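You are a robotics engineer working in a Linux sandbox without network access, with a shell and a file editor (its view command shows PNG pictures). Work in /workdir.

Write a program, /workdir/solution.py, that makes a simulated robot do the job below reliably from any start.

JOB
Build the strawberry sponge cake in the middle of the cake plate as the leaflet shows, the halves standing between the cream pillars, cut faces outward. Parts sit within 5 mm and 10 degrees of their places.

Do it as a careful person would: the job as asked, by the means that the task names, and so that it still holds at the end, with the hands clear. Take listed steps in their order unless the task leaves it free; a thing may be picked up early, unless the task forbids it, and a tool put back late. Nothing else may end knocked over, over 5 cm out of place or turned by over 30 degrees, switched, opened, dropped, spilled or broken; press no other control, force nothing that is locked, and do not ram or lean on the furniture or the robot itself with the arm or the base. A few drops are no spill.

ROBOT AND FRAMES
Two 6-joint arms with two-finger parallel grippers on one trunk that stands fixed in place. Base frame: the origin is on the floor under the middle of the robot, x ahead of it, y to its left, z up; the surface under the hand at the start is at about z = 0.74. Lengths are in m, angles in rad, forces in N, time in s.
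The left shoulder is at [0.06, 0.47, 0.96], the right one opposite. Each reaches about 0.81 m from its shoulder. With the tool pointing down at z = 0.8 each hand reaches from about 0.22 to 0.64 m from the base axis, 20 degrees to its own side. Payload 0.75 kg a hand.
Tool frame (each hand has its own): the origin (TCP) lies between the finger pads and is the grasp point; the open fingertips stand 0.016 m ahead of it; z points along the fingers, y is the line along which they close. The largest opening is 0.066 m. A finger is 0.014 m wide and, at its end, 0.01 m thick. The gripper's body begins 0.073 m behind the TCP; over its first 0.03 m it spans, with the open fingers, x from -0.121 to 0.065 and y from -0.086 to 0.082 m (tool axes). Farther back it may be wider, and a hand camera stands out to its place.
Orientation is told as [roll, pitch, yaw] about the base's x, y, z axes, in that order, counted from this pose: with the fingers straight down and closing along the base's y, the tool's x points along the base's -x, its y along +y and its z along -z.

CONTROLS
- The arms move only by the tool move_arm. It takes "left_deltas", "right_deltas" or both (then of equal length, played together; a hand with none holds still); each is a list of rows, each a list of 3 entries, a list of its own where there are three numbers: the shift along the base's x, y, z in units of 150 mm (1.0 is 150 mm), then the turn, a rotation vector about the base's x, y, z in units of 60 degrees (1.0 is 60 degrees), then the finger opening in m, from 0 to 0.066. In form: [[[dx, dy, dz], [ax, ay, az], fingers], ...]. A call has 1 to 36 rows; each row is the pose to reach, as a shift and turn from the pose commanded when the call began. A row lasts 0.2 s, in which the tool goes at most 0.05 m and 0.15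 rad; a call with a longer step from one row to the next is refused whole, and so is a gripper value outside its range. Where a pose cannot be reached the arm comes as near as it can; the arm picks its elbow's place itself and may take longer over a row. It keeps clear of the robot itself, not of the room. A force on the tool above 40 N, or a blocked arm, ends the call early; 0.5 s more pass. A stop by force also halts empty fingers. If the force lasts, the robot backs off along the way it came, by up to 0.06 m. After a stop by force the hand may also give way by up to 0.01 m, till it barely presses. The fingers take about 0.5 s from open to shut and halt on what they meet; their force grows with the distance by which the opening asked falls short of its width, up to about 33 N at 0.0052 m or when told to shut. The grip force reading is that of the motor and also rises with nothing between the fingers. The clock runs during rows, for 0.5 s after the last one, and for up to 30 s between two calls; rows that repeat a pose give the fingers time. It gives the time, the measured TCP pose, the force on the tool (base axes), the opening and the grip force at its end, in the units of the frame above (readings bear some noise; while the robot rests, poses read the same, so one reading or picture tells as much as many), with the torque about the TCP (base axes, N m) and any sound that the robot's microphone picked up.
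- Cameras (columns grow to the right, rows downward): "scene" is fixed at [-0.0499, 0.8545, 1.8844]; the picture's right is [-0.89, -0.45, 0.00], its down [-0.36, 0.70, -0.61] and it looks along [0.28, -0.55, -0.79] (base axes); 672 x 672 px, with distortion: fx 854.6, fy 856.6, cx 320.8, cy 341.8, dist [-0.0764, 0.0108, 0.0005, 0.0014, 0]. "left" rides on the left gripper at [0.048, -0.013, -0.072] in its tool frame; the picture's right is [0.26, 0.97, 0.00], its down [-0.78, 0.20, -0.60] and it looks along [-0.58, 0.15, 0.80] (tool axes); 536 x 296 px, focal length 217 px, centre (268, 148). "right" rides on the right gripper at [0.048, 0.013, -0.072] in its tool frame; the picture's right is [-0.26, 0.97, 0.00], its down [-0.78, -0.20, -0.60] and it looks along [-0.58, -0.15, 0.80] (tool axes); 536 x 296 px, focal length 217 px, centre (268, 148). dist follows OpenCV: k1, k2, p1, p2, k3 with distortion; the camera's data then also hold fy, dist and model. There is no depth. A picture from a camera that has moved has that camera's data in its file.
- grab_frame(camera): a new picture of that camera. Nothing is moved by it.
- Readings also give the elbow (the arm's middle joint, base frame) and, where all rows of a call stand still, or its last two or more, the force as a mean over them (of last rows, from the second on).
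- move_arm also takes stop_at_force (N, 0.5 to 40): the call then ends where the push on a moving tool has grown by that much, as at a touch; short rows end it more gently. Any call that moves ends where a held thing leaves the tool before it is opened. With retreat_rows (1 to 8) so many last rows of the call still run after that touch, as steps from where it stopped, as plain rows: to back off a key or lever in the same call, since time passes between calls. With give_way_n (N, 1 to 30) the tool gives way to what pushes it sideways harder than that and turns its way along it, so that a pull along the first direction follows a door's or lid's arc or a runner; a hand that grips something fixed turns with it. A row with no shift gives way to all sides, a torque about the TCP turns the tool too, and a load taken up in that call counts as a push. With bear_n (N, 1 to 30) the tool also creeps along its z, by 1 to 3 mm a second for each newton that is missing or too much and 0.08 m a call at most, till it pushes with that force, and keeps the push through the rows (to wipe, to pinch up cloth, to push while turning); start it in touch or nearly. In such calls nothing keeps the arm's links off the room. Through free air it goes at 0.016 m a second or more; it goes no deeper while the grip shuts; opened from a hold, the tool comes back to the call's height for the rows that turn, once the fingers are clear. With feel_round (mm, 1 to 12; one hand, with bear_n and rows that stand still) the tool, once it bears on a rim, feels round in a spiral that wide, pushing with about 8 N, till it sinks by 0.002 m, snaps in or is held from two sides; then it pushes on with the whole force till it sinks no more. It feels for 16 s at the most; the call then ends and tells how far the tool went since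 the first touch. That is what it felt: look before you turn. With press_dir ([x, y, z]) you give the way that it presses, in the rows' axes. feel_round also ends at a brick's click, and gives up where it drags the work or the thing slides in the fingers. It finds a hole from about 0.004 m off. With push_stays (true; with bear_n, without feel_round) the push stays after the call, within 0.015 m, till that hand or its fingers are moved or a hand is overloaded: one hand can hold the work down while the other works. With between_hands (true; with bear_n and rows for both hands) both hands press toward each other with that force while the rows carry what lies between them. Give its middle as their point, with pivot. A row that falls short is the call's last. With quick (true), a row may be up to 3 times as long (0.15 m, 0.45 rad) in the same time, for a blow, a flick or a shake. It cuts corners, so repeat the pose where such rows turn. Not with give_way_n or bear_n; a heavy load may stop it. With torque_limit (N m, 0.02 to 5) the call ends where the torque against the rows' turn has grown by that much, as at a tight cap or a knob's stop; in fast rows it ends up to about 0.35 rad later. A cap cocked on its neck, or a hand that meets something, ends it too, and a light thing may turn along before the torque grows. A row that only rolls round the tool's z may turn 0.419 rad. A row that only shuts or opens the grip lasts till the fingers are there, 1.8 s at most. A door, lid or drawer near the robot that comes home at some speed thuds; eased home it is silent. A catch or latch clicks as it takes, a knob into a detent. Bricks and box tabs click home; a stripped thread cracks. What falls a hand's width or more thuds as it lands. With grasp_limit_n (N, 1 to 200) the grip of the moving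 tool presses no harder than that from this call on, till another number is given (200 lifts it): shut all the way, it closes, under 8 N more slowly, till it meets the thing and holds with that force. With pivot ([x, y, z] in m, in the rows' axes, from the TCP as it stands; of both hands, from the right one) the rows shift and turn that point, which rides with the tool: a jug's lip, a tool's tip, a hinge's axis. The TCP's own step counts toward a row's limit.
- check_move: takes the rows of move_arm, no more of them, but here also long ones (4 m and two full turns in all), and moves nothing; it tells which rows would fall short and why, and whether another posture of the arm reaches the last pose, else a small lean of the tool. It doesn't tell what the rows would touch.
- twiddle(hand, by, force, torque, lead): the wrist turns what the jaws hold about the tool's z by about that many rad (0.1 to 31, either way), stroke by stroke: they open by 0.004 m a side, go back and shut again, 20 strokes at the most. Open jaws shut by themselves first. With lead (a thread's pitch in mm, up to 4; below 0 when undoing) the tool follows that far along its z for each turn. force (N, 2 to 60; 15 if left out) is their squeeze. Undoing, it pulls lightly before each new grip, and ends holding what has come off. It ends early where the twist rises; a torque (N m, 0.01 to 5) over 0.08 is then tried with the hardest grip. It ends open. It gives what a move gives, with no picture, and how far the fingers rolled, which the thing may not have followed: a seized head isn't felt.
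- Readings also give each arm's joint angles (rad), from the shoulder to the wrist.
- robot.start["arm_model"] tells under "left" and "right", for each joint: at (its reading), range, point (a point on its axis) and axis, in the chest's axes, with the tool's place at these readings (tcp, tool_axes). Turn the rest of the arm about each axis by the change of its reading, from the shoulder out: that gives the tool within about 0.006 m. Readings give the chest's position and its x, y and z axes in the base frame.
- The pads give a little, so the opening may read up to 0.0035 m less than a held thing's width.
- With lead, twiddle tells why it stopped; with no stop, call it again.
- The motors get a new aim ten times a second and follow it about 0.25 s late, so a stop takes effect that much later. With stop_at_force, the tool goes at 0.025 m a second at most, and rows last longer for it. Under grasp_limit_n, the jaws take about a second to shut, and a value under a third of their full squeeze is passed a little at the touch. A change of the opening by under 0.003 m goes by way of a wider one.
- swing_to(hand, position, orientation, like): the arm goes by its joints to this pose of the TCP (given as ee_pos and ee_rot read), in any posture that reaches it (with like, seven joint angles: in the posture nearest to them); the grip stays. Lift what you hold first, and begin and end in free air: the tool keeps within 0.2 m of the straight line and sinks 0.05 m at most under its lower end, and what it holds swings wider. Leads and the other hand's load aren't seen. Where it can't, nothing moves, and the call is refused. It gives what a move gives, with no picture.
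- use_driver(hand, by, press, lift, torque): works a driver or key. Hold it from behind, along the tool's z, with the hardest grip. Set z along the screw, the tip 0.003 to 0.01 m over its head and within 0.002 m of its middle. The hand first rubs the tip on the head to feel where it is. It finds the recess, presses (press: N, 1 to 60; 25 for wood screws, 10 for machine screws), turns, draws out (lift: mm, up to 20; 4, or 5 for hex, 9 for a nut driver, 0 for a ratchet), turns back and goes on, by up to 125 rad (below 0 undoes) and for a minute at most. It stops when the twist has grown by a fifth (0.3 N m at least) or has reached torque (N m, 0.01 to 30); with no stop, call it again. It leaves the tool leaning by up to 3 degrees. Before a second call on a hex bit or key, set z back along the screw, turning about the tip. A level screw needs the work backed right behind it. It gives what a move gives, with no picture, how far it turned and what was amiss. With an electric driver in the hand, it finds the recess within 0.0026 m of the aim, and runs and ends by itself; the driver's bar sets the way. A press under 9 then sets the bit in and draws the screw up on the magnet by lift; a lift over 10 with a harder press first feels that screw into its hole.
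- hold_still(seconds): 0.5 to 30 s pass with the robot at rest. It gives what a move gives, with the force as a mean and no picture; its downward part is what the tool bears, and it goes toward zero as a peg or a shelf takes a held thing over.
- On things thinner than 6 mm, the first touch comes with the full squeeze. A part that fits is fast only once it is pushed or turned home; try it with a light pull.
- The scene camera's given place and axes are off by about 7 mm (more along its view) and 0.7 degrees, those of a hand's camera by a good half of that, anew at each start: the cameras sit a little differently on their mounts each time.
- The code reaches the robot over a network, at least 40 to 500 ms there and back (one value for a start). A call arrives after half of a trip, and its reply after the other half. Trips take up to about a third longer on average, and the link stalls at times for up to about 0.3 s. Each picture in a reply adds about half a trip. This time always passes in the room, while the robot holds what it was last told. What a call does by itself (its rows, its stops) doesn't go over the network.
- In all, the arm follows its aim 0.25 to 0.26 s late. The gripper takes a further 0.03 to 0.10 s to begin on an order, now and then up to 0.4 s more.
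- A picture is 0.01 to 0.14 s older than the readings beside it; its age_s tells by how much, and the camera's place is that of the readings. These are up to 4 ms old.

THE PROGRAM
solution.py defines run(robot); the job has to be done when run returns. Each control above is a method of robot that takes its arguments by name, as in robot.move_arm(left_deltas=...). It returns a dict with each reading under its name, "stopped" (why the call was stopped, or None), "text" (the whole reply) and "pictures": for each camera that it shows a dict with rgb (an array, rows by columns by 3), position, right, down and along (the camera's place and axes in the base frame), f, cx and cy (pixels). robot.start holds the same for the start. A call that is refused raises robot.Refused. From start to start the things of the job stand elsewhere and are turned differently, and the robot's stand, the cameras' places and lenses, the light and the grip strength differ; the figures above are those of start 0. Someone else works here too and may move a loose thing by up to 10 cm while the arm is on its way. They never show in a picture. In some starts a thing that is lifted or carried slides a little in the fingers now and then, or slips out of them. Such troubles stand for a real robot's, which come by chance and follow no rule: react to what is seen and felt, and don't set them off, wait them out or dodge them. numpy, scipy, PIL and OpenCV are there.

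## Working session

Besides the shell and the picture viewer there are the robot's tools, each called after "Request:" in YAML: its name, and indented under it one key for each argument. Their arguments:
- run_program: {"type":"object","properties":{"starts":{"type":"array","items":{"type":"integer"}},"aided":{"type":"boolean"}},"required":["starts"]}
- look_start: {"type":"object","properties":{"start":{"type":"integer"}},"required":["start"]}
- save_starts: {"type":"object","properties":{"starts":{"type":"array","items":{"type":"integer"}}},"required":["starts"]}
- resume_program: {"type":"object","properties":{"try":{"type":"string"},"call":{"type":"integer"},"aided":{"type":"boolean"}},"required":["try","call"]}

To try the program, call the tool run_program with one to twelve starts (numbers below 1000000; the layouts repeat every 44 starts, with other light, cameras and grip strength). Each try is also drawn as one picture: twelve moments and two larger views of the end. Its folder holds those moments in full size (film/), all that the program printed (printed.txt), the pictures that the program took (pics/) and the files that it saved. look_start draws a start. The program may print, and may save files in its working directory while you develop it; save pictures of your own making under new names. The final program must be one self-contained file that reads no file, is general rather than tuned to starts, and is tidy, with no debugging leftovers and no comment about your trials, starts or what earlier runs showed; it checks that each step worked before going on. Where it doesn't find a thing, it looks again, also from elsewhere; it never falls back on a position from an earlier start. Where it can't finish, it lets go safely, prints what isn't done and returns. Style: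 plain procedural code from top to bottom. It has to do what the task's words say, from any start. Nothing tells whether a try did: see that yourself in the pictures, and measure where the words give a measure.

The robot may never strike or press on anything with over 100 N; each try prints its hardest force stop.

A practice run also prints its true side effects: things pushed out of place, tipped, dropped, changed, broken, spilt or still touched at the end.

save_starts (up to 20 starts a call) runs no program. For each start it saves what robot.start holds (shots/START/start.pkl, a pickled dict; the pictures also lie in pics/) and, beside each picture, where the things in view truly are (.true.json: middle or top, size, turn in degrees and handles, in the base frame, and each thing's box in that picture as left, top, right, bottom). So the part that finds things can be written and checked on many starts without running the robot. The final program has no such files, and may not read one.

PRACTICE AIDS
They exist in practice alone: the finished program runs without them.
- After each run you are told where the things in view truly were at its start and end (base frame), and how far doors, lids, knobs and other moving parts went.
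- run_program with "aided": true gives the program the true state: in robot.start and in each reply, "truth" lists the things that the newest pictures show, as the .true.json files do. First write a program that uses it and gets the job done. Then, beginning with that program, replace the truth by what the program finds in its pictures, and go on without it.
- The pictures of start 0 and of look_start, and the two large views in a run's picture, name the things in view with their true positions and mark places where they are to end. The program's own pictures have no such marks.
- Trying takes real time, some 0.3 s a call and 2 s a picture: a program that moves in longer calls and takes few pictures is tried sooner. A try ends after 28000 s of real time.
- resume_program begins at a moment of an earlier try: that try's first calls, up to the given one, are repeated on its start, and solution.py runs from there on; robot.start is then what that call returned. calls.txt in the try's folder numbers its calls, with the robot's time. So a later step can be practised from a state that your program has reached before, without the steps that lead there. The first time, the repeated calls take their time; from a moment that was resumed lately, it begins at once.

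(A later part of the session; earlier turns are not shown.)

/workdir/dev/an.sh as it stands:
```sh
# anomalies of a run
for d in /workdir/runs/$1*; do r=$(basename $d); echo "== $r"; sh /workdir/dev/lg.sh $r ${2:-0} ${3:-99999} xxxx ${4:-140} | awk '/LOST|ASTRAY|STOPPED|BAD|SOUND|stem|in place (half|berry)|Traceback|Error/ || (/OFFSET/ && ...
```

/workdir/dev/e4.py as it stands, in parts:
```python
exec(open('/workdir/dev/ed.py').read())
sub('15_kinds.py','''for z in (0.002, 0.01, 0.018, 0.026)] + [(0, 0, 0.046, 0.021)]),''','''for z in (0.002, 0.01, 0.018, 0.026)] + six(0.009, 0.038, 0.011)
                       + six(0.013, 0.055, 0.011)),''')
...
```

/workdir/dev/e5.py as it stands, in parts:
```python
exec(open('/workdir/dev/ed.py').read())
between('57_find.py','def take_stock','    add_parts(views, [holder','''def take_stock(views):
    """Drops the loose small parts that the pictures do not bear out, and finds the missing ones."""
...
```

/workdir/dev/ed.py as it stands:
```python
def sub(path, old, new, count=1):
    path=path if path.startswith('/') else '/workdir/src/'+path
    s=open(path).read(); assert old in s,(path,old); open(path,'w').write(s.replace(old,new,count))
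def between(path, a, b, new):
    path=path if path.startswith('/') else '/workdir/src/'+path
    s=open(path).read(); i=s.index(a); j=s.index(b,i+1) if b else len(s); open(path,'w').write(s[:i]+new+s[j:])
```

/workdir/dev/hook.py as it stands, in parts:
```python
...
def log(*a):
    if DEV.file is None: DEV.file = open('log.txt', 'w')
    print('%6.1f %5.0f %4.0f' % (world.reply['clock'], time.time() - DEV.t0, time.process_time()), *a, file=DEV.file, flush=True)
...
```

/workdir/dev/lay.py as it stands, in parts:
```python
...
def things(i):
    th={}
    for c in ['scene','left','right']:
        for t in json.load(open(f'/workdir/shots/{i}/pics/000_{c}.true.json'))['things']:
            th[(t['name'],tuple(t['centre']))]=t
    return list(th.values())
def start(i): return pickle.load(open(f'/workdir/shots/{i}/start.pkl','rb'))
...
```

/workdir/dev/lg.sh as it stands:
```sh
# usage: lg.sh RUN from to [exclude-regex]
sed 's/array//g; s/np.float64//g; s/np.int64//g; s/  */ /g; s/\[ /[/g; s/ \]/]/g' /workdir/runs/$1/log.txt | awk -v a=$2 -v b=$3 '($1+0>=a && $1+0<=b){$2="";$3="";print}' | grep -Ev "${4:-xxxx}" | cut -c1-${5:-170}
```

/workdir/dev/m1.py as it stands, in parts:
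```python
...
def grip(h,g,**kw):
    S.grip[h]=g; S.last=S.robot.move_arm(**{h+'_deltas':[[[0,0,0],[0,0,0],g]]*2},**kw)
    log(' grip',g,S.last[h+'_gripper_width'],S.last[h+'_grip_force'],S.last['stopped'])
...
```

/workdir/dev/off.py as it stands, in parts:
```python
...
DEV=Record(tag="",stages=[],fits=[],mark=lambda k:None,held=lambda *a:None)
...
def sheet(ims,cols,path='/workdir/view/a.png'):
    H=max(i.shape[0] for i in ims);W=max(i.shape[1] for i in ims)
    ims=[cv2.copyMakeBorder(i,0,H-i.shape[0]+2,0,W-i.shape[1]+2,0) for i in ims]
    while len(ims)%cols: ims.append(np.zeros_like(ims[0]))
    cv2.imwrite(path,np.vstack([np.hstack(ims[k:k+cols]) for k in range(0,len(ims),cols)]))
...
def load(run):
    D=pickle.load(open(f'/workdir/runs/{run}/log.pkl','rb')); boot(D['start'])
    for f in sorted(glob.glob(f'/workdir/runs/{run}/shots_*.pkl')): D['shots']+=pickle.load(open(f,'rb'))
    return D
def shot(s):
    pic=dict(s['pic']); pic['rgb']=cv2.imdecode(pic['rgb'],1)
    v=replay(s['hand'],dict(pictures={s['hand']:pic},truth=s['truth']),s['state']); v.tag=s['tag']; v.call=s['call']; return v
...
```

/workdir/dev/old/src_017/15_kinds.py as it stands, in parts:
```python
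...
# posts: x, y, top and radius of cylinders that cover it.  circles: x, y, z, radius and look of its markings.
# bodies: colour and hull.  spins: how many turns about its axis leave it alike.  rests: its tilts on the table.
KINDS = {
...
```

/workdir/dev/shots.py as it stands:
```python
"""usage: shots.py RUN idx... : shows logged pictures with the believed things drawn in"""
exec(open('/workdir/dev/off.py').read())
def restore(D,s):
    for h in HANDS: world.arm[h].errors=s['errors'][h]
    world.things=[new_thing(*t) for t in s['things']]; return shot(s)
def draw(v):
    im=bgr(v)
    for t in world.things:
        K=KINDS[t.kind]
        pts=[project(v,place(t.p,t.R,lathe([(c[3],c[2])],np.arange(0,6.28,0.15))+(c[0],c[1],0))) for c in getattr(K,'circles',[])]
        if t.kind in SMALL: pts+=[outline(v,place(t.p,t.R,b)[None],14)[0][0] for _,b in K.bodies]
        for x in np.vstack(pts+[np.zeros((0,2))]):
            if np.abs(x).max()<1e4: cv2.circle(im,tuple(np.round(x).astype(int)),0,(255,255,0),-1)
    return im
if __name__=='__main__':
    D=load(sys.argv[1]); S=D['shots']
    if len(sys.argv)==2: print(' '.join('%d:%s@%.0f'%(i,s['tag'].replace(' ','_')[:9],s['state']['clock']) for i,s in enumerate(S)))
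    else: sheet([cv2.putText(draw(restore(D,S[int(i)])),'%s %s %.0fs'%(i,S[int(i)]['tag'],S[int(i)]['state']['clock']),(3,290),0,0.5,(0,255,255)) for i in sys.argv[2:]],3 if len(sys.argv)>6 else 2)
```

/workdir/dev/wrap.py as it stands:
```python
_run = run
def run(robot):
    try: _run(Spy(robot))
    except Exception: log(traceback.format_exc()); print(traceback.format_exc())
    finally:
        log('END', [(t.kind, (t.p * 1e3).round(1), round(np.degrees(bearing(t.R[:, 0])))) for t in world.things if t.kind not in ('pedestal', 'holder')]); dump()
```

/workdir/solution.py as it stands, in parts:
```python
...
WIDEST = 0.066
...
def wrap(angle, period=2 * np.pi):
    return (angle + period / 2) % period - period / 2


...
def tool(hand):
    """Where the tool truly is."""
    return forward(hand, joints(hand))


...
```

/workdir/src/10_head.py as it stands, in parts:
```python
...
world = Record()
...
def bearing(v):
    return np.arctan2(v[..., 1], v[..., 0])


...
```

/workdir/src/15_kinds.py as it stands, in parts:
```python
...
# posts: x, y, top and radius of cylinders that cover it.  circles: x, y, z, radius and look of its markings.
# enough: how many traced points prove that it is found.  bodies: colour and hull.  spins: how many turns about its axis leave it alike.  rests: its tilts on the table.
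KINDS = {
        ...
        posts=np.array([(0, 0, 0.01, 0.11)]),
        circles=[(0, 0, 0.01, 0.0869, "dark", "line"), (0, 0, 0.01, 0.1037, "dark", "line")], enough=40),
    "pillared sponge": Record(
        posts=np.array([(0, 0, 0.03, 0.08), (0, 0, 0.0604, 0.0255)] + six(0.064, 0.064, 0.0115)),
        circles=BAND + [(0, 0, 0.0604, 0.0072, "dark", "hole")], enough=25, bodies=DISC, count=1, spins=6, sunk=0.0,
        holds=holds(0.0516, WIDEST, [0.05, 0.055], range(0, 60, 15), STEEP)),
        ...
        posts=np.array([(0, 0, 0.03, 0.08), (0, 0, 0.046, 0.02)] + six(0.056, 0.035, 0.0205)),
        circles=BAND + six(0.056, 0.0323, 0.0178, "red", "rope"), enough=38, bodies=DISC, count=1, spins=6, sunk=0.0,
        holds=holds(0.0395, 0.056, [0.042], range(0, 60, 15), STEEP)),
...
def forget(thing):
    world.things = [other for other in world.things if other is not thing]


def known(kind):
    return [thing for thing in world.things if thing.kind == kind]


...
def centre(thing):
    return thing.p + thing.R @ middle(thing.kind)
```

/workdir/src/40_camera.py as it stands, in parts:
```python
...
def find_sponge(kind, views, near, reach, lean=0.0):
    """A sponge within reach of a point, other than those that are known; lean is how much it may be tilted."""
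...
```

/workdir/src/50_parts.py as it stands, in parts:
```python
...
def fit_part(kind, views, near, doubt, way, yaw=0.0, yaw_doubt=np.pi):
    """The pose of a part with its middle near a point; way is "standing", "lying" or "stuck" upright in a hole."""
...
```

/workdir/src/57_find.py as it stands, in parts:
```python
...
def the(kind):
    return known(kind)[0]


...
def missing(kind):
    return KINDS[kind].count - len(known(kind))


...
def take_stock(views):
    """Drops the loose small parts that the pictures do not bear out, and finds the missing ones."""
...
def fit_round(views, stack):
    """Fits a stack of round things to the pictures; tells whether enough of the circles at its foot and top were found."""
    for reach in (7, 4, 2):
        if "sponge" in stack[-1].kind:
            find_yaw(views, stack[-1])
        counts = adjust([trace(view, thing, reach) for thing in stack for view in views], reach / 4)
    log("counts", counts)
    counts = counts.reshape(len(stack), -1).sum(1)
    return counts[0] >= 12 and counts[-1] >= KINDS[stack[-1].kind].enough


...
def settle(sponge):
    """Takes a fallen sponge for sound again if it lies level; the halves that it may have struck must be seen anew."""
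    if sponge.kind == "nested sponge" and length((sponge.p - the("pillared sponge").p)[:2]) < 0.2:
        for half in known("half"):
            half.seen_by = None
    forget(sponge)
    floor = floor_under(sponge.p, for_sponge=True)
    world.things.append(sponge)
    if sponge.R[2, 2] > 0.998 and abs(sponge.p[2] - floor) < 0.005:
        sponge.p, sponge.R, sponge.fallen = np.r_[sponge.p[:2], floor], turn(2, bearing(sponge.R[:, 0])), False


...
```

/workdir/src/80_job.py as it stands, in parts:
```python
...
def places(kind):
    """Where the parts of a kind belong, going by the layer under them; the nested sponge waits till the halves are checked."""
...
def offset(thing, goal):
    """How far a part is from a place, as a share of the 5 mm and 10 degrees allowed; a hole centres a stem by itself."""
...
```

```bash
cd /workdir; python3 - <<'E'
exec(open('dev/ed.py').read())
sub('15_kinds.py',', enough=40)',')'); sub('15_kinds.py',' enough=25,',''); sub('15_kinds.py',' enough=38,','')
sub('15_kinds.py','''# enough: how many traced points prove that it is found.  bodies''','# bodies')
sub('57_find.py','KINDS[stack[-1].kind].enough','36')
sub('57_find.py','sponge.R[2, 2] > 0.998 and abs(sponge.p[2] - floor) < 0.005','sponge.R[2, 2] > 0.995 and abs(sponge.p[2] - floor) < 0.0035')
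E
cat > dev/j14.py <<'E'
exec(open('/workdir/dev/shots.py').read().split('if __name__')[0])
D=load('017_start66'); S=D['shots']
vars(world).update(pickle.load(open('runs/017_start66/mark_411.pkl','rb')))
ims=[]
for idx in ([116,117],[118,119]+list(range(120,128)),[128,129]+list(range(130,138))):
  for rep in range(2):
    restore(D,S[116]); V=[shot(S[k]) for k in idx]; old=the('nested sponge'); forget(old); t0=time.time()
    f,sc=find_sponge('nested sponge',V,old.p,0.24,0.2); f.fallen=True; world.things.append(f)
    print(idx[0],'%.3f'%sc,(f.p+0.023*f.R[:,2])*1e3,np.degrees(np.arccos(f.R[2,2])),'%.1fs'%(time.time()-t0))
    V=[shot(S[k]) for k in (118,119)]
    print(fit_round(V,[f]),(f.p+0.023*f.R[:,2])*1e3,np.degrees(np.arccos(f.R[2,2])),np.degrees(bearing(f.R[:,0])))
  ims+=[draw(shot(S[k])) for k in (116,117,118)]
sheet(ims,3)
E
python3 dev/j14.py
```

```text
116 0.068 [394.24 -37.49 801.42] 32.63239814929304 1.0s
counts [3 0]
False [389.59 -60.56 810.64] 30.04604608633849 14.225857138292236
116 0.082 [ 535.67 -268.09  794.88] 22.452213839280333 0.9s
counts [76 42]
True [ 535.77 -268.2   791.2 ] 18.78884779494363 -3.638857314565674
118 0.133 [ 537.37 -270.28  792.65] 20.611214062016355 5.1s
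counts [76 42]
True [ 535.82 -268.17  791.12] 18.777148080678515 -3.621162596415638
118 0.131 [ 534.39 -269.64  789.06] 18.375041748585726 4.9s
counts [76 43]
True [ 535.71 -268.17  791.16] 18.801337394138013 -3.4871725034149463
128 0.129 [ 534.85 -268.75  790.39] 19.265393144598274 4.5s
counts [77 42]
True [ 535.68 -268.15  791.16] 18.754254583563156 -3.5930204431505146
128 0.130 [ 538.83 -270.09  788.69] 20.264448096923314 5.3s
counts [77 41]
True [ 535.8  -268.15  791.11] 18.792866036247087 -3.678105869614435
```

View /workdir/view/a.png

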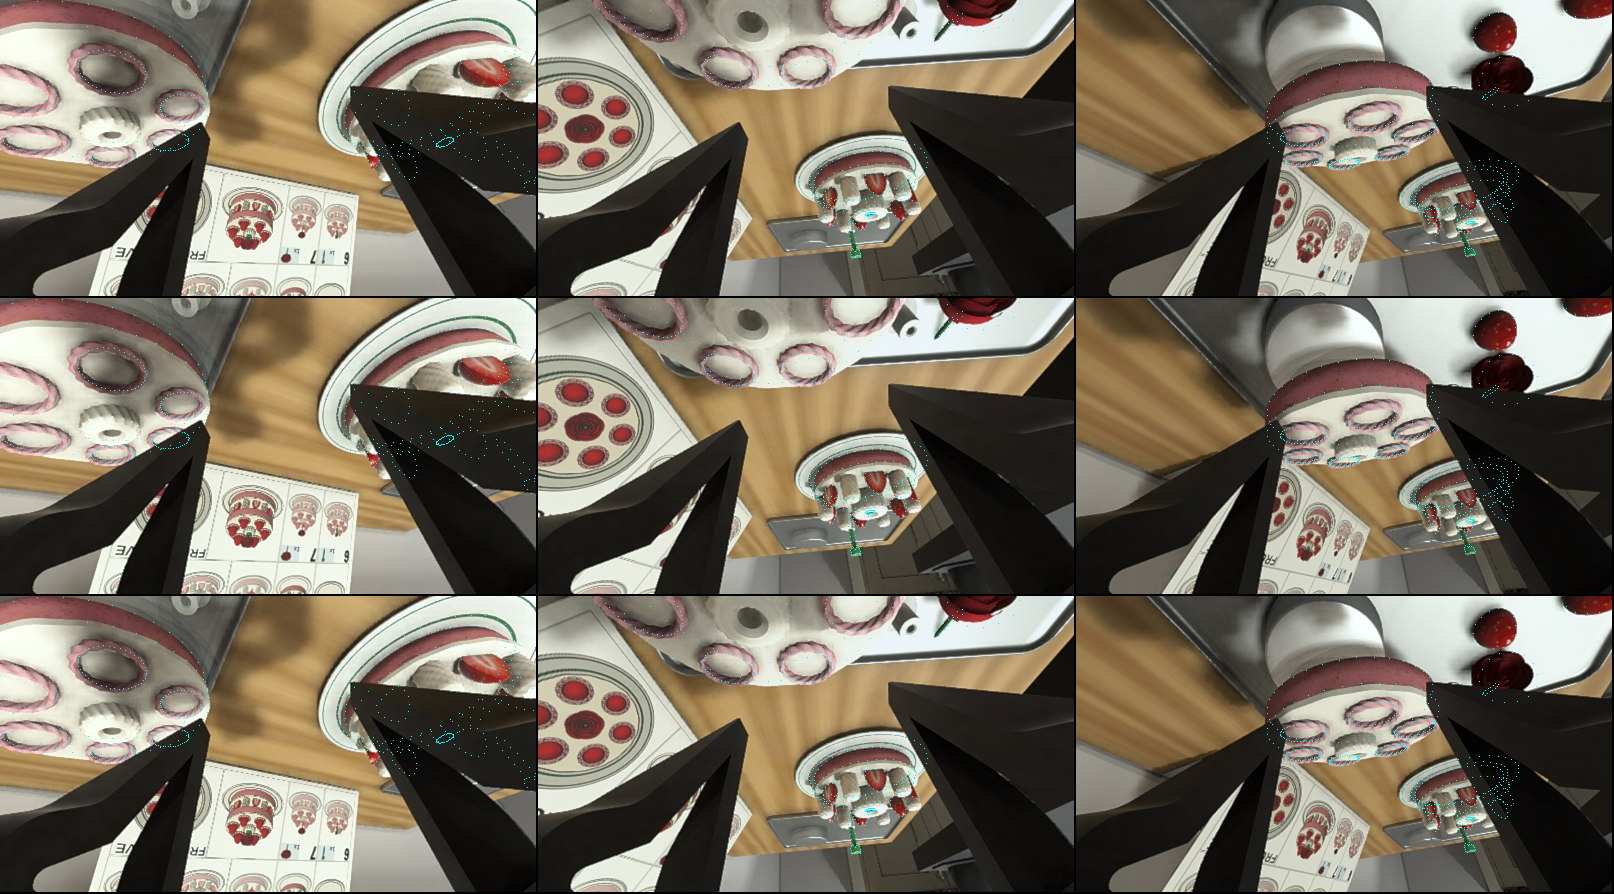

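```bash
cd /workdir; cat > dev/j15.py <<'E'
exec(open('/workdir/dev/shots.py').read().split('if __name__')[0])
D=load('017_start59'); S=D['shots']
vars(world).update(pickle.load(open('runs/017_start59/mark_504.pkl','rb')))
restore(D,S[109]); V=[shot(S[k]) for k in (109,110)]; t=[t for t in known('half') if abs(t.p[0]-.684)<.002][0]
for k in range(3):
    a=fit_part('half',V,centre(t),0.004,'standing'); b=fit_part('half',V,centre(t),0.003,'standing',bearing(t.R[:,0]),0.3)
    print([(round(x.score,2),(centre(x)-centre(t))*1e3,round(np.degrees(bearing(x.R[:,0])))) for x in (a,b)])
for first in (128,146,164,182):
    restore(D,S[first]); V=[shot(S[k]) for k in range(first,first+18)]; DEV.fits=[]; t0=time.time()
    take_stock(V); print(missing('half'),[(k,w,round(s,2),(c*1e3).round()) for k,w,s,c,_,_ in DEV.fits],np.degrees(bearing(known('half')[-1].R[:,0])),'%.1f'%(time.time()-t0))
# every on-cake half dropped in turn
for first in (128,146):
  for k in range(5):
    restore(D,S[first]); V=[shot(S[k]) for k in range(first,first+18)]; t=known('half')[k]; forget(t); DEV.fits=[]
    take_stock(V); print(missing('half'),[(round(x.score,2),round(min(offset(x,g) for g in places('half')),2)) for x in known('half') if hasattr(x,'score')])
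E
python3 dev/j15.py; cat dev/j8.py
```

```text
[(np.float64(0.45), array([-1.49, -0.05,  0.  ]), 31), (np.float64(0.45), array([-1.45, -0.01,  0.  ]), 31)]
[(np.float64(0.45), array([-1.53, -0.06,  0.  ]), 31), (np.float64(0.45), array([-1.49, -0.03,  0.  ]), 31)]
[(np.float64(0.44), array([-1.25, -0.15,  0.  ]), 32), (np.float64(0.44), array([-1.52, -0.1 ,  0.  ]), 31)]
0 [('half', 'standing', np.float64(0.58), array([527.,  61., 796.]))] -150.44632483414392 1.6
0 [('half', 'standing', np.float64(0.59), array([529.,  60., 796.]))] -150.70591462873975 1.5
0 [('half', 'standing', np.float64(0.58), array([528.,  61., 796.]))] -151.0379400211918 1.4
0 [('half', 'standing', np.float64(0.57), array([528.,  61., 796.]))] -152.85118071905384 1.8
0 [(np.float64(0.58), np.float64(0.19)), (np.float64(0.53), np.float64(0.58))]
0 [(np.float64(0.58), np.float64(0.17)), (np.float64(0.44), np.float64(0.28))]
0 [(np.float64(0.63), np.float64(0.3)), (np.float64(0.58), np.float64(0.21))]
0 [(np.float64(0.6), np.float64(1.48)), (np.float64(0.58), np.float64(0.2))]
0 [(np.float64(0.6), np.float64(0.76)), (np.float64(0.58), np.float64(0.2))]
0 [(np.float64(0.59), np.float64(0.64)), (np.float64(0.49), np.float64(0.44))]
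0 [(np.float64(0.59), np.float64(0.64)), (np.float64(0.45), np.float64(0.67))]
0 [(np.float64(0.59), np.float64(0.63)), (np.float64(0.57), np.float64(0.45))]
0 [(np.float64(0.61), np.float64(0.4)), (np.float64(0.59), np.float64(0.65))]
0 [(np.float64(0.64), np.float64(2.14)), (np.float64(0.59), np.float64(0.64))]
exec(open('/workdir/dev/off.py').read())
state('016_start29',76); h=fetch(the('rose')); print(h.cost,h.hand,h.end.p,h.grip.p)
for run in sys.argv[1:]:
    D=load(run)
    for h in HANDS: world.arm[h].errors=D['errors'][h]
    V=[shot(x) for x in D['shots'][:30]]; world.things=[new_thing(*t) for t in D['shots'][31]['things'] if t[0] not in SMALL]
    ped=known('pedestal'); world.trays=[find_tray([v for v in V if length(v.p-t.p)<0.5],t.p-(0.075,0,0),0.03) for t in ped]
    b=np.mean([t.p for t in world.trays],0); world.back,world.front=find_wood_end(V,b,1),find_wood_end(V,b,-1)
    base=list(world.things)
    for views in (V,V[:16]):
        world.things=list(base); DEV.fits.clear(); take_stock(views)
        print(run,[missing(k) for k in SMALL],'rose',['%.2f'%f[2] for f in DEV.fits if f[0]=='rose'],'tilt %.0f'%np.degrees(np.arccos(the('rose').R[2,2])) if known('rose') else '','pick',['%.2f'%f[2] for f in DEV.fits if f[0]=='pick'],'min %.2f'%min(t.score for t in known('half')+known('berry')),'shows',''.join(t.kind[0] if shows(best_views(views,centre(t),3),t) else '-' for t in world.things if t.kind in SMALL))
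```

```bash
cd /workdir; sed -i 's/abs(t.p\[0\]-.684)<.002/length(t.p[:2]-(.682,.029))<.002/; /^for first in (128,146,164/,$d' dev/j15.py; python3 dev/j15.py; sed -i '2d' dev/j8.py; python3 dev/j8.py 017_start29 017_start47 017_start56 017_start61 017_start68 017_start74 2>&1 | tail; python3 dev/simjob.py 1 5 6 8 9 10 11 13 15 30 2>&1 | tail -12
```

```text
[(np.float64(0.54), array([10.92, -6.76,  0.  ]), 146), (np.float64(0.53), array([-0.05,  0.41,  0.  ]), -32)]
[(np.float64(0.53), array([-0.11,  0.26,  0.  ]), -31), (np.float64(0.51), array([-0.23, -0.03,  0.  ]), -27)]
[(np.float64(0.52), array([-0.41,  0.39,  0.  ]), -30), (np.float64(0.53), array([-0.02,  0.48,  0.  ]), -33)]
017_start47 [0, 0, 0, 0] rose ['0.28', '0.18', '0.18', '0.14'] tilt 166 pick ['0.53', '0.00'] min 0.42 shows pbbhbbbhhh-h--
017_start47 [0, 0, 0, 0] rose ['0.35', '0.23'] tilt 144 pick ['0.59', '0.00'] min 0.51 shows pbhhbbbbhhh-b-
017_start56 [0, 0, 0, 0] rose ['0.49', '0.47'] tilt 62 pick ['0.52', '0.01'] min 0.58 shows pbbbbbbhhhh-hr
017_start56 [0, 0, 0, 0] rose ['0.48', '0.32'] tilt 63 pick ['0.56', '0.01'] min 0.57 shows pbbbbbbhh--hhr
017_start61 [0, 0, 0, 0] rose ['0.50', '0.42', '0.42'] tilt 59 pick ['0.58', '0.00'] min 0.65 shows pbbbbbhbhhhhhr
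017_start61 [0, 0, 0, 0] rose ['0.50', '0.48'] tilt 54 pick ['0.62', '0.00'] min 0.65 shows pbbbbbbhhhhhhr
017_start68 [0, 0, 0, 0] rose ['0.60', '0.50', '0.20'] tilt 63 pick ['0.62', '0.06'] min 0.67 shows pbbhbbhhbbhhhr
017_start68 [0, 0, 0, 0] rose ['0.54', '0.36', '0.35'] tilt 64 pick ['0.65', '0.04'] min 0.66 shows pbbbbbhbhhhhhr
017_start74 [0, 0, 0, 0] rose ['0.51', '0.42', '0.36'] tilt 151 pick ['0.64', '0.01'] min 0.69 shows pbbbbbhhbhhhh-
017_start74 [0, 0, 0, 0] rose ['0.50'] tilt 149 pick ['0.65', '0.01'] min 0.69 shows pbbbbbbhhhh-h-
1 0.66 0.61 SL1 SR> hL1 hL1 hL2 SLt hL2 hL3 SLt hL> hR1 SR1 NR1 bR2 bR2 bR1 bR1 bR1 bR1 pL2 49s
5 0.55 0.57 SL0 hL0 hL0 hL1 hL2 SLt hL2 hL> hL0 NR0 bR1 bR1 bR1 bR1 bR1 bR1 pL0 34s
6 0.68 0.59 SL1 SR> hL1 hL1 hL2 SRt hL3 hL>! hL1 SLt hL>! hL2 SR1 NR1 bR2 bR1 bR1 bR1 bR1 bR1 pL2 48s
8 0.68 0.59 SL1 SR> hL1 hL2 hL2 SRt hL2 hL3 SLt hL4 SR1 NR1 bR1 bR1 bR1 bR1 bR1 bR1 pL2 32s
9 0.58 0.71 SL0 hL0 hL0 hL0 hL2 SLt hL1 hL2 NR2 bR2 bR> bL1 bR2 bR> bL1 bR2 bR> bL1 pL1 40s
10 0.60 0.63 SL1 hL0 hL1 hL2 hL3 SLt hL2 hL3 NR1 bR2 bR1 bR2 bR1 bR1 bR2 pL1 28s
11 0.58 0.60 SL0 hL1 hL1 hL2 hL3 SLt hL> hL0 hL> hL1 NR1 bR1 bR1 bR2 bR1 bR1 bR1 pL1 44s
13 0.58 0.66 SL0 hL0 hL1 hL1 hL1 SLt hL2 hL> hL0 NR2 bR1 bR2 bR1 bR3 bR1 bR2 pL1 46s
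15 0.69 0.78 SL1 SL> hL1 hL2 hL2 SLt hL3 SLt hL> hL2 SLt hL> hL2 SL5 NR> NL2 bR> bL3 bR> bL3 bR3 bR> bL2 bR3 bR> bL2 pL2 47s
30 0.73 0.63 SL3 hL> hR> hR1 hL> hR> hR1 SRt hL> hR> hR1 SRt hL> hR> hR1 SRt hL> hR> hR1 SRt hL>! hL> hR> hR1 NR1 bR2 bR2 bR1 bR1 bR1 bR1 pL3 83s
```

```bash
cd /workdir; cat > dev/drop.py <<'E'

# dev only: lets parts fall on the way, to practise the recovery
_send0 = send
def send(hand, poses, **k):
    arm = world.arm[hand]
    if not hasattr(DEV, 'due'):
        DEV.rng = np.random.default_rng(int(abs(world.robot.start['left_ee_pos'][0] * 1e4 + world.robot.start['left_contact_force'][0] * 1e6)))
        DEV.due = {kind: (int(DEV.rng.integers(n)) if DEV.rng.random() < c else -1) for kind, n, c in DROPS}
    if arm.hop and len(arm.load) and traceback.extract_stack()[-3].name == 'travel' and len(poses) > 5:
        kind = arm.hop.thing.kind
        DEV.due[kind] -= 1
        if DEV.due[kind] == -1:
            n = int(DEV.rng.uniform(0.15, 0.95) * (len(poses) - 2)) + 1
            hop, arm.hop = arm.hop, None
            _send0(hand, poses[:n]); log('INJECTED DROP', kind, n, len(poses), tool(hand)[0] * 1e3)
            arm.opening = min(WIDEST, hop.grip.opening + 0.006); _send0(hand, poses[n - 1:n] * 2 + poses[n:n + 2])
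            arm.opening, arm.hop = 0.0, hop
            return _send0(hand, poses[n + 1:n + 4] + [poses[n + 1:n + 4][-1]] * 5)
    return _send0(hand, poses, **k)
DROPS = [('pillared sponge', 1, 0.7), ('nested sponge', 1, 0.8), ('half', 6, 0.7), ('berry', 6, 0.7), ('pick', 1, 0.6), ('rose', 1, 0.5)]
E
cat > dev/mkd.sh <<'E'
cd /workdir; cat src/*.py dev/hook.py dev/drop.py dev/wrap.py > solution.py; python3 -m pyflakes solution.py 2>/dev/null | grep -v redefinition; python3 -c "compile(open('solution.py').read(),'s','exec')"
E
sed -i 's#/LOST|ASTRAY#/INJECT|FALLEN|LOST#' dev/an.sh; sh dev/mkd.sh; tail -12 dev/wrap.py | head -3
```

```text
_run = run
def run(robot):
    try: _run(Spy(robot))
```

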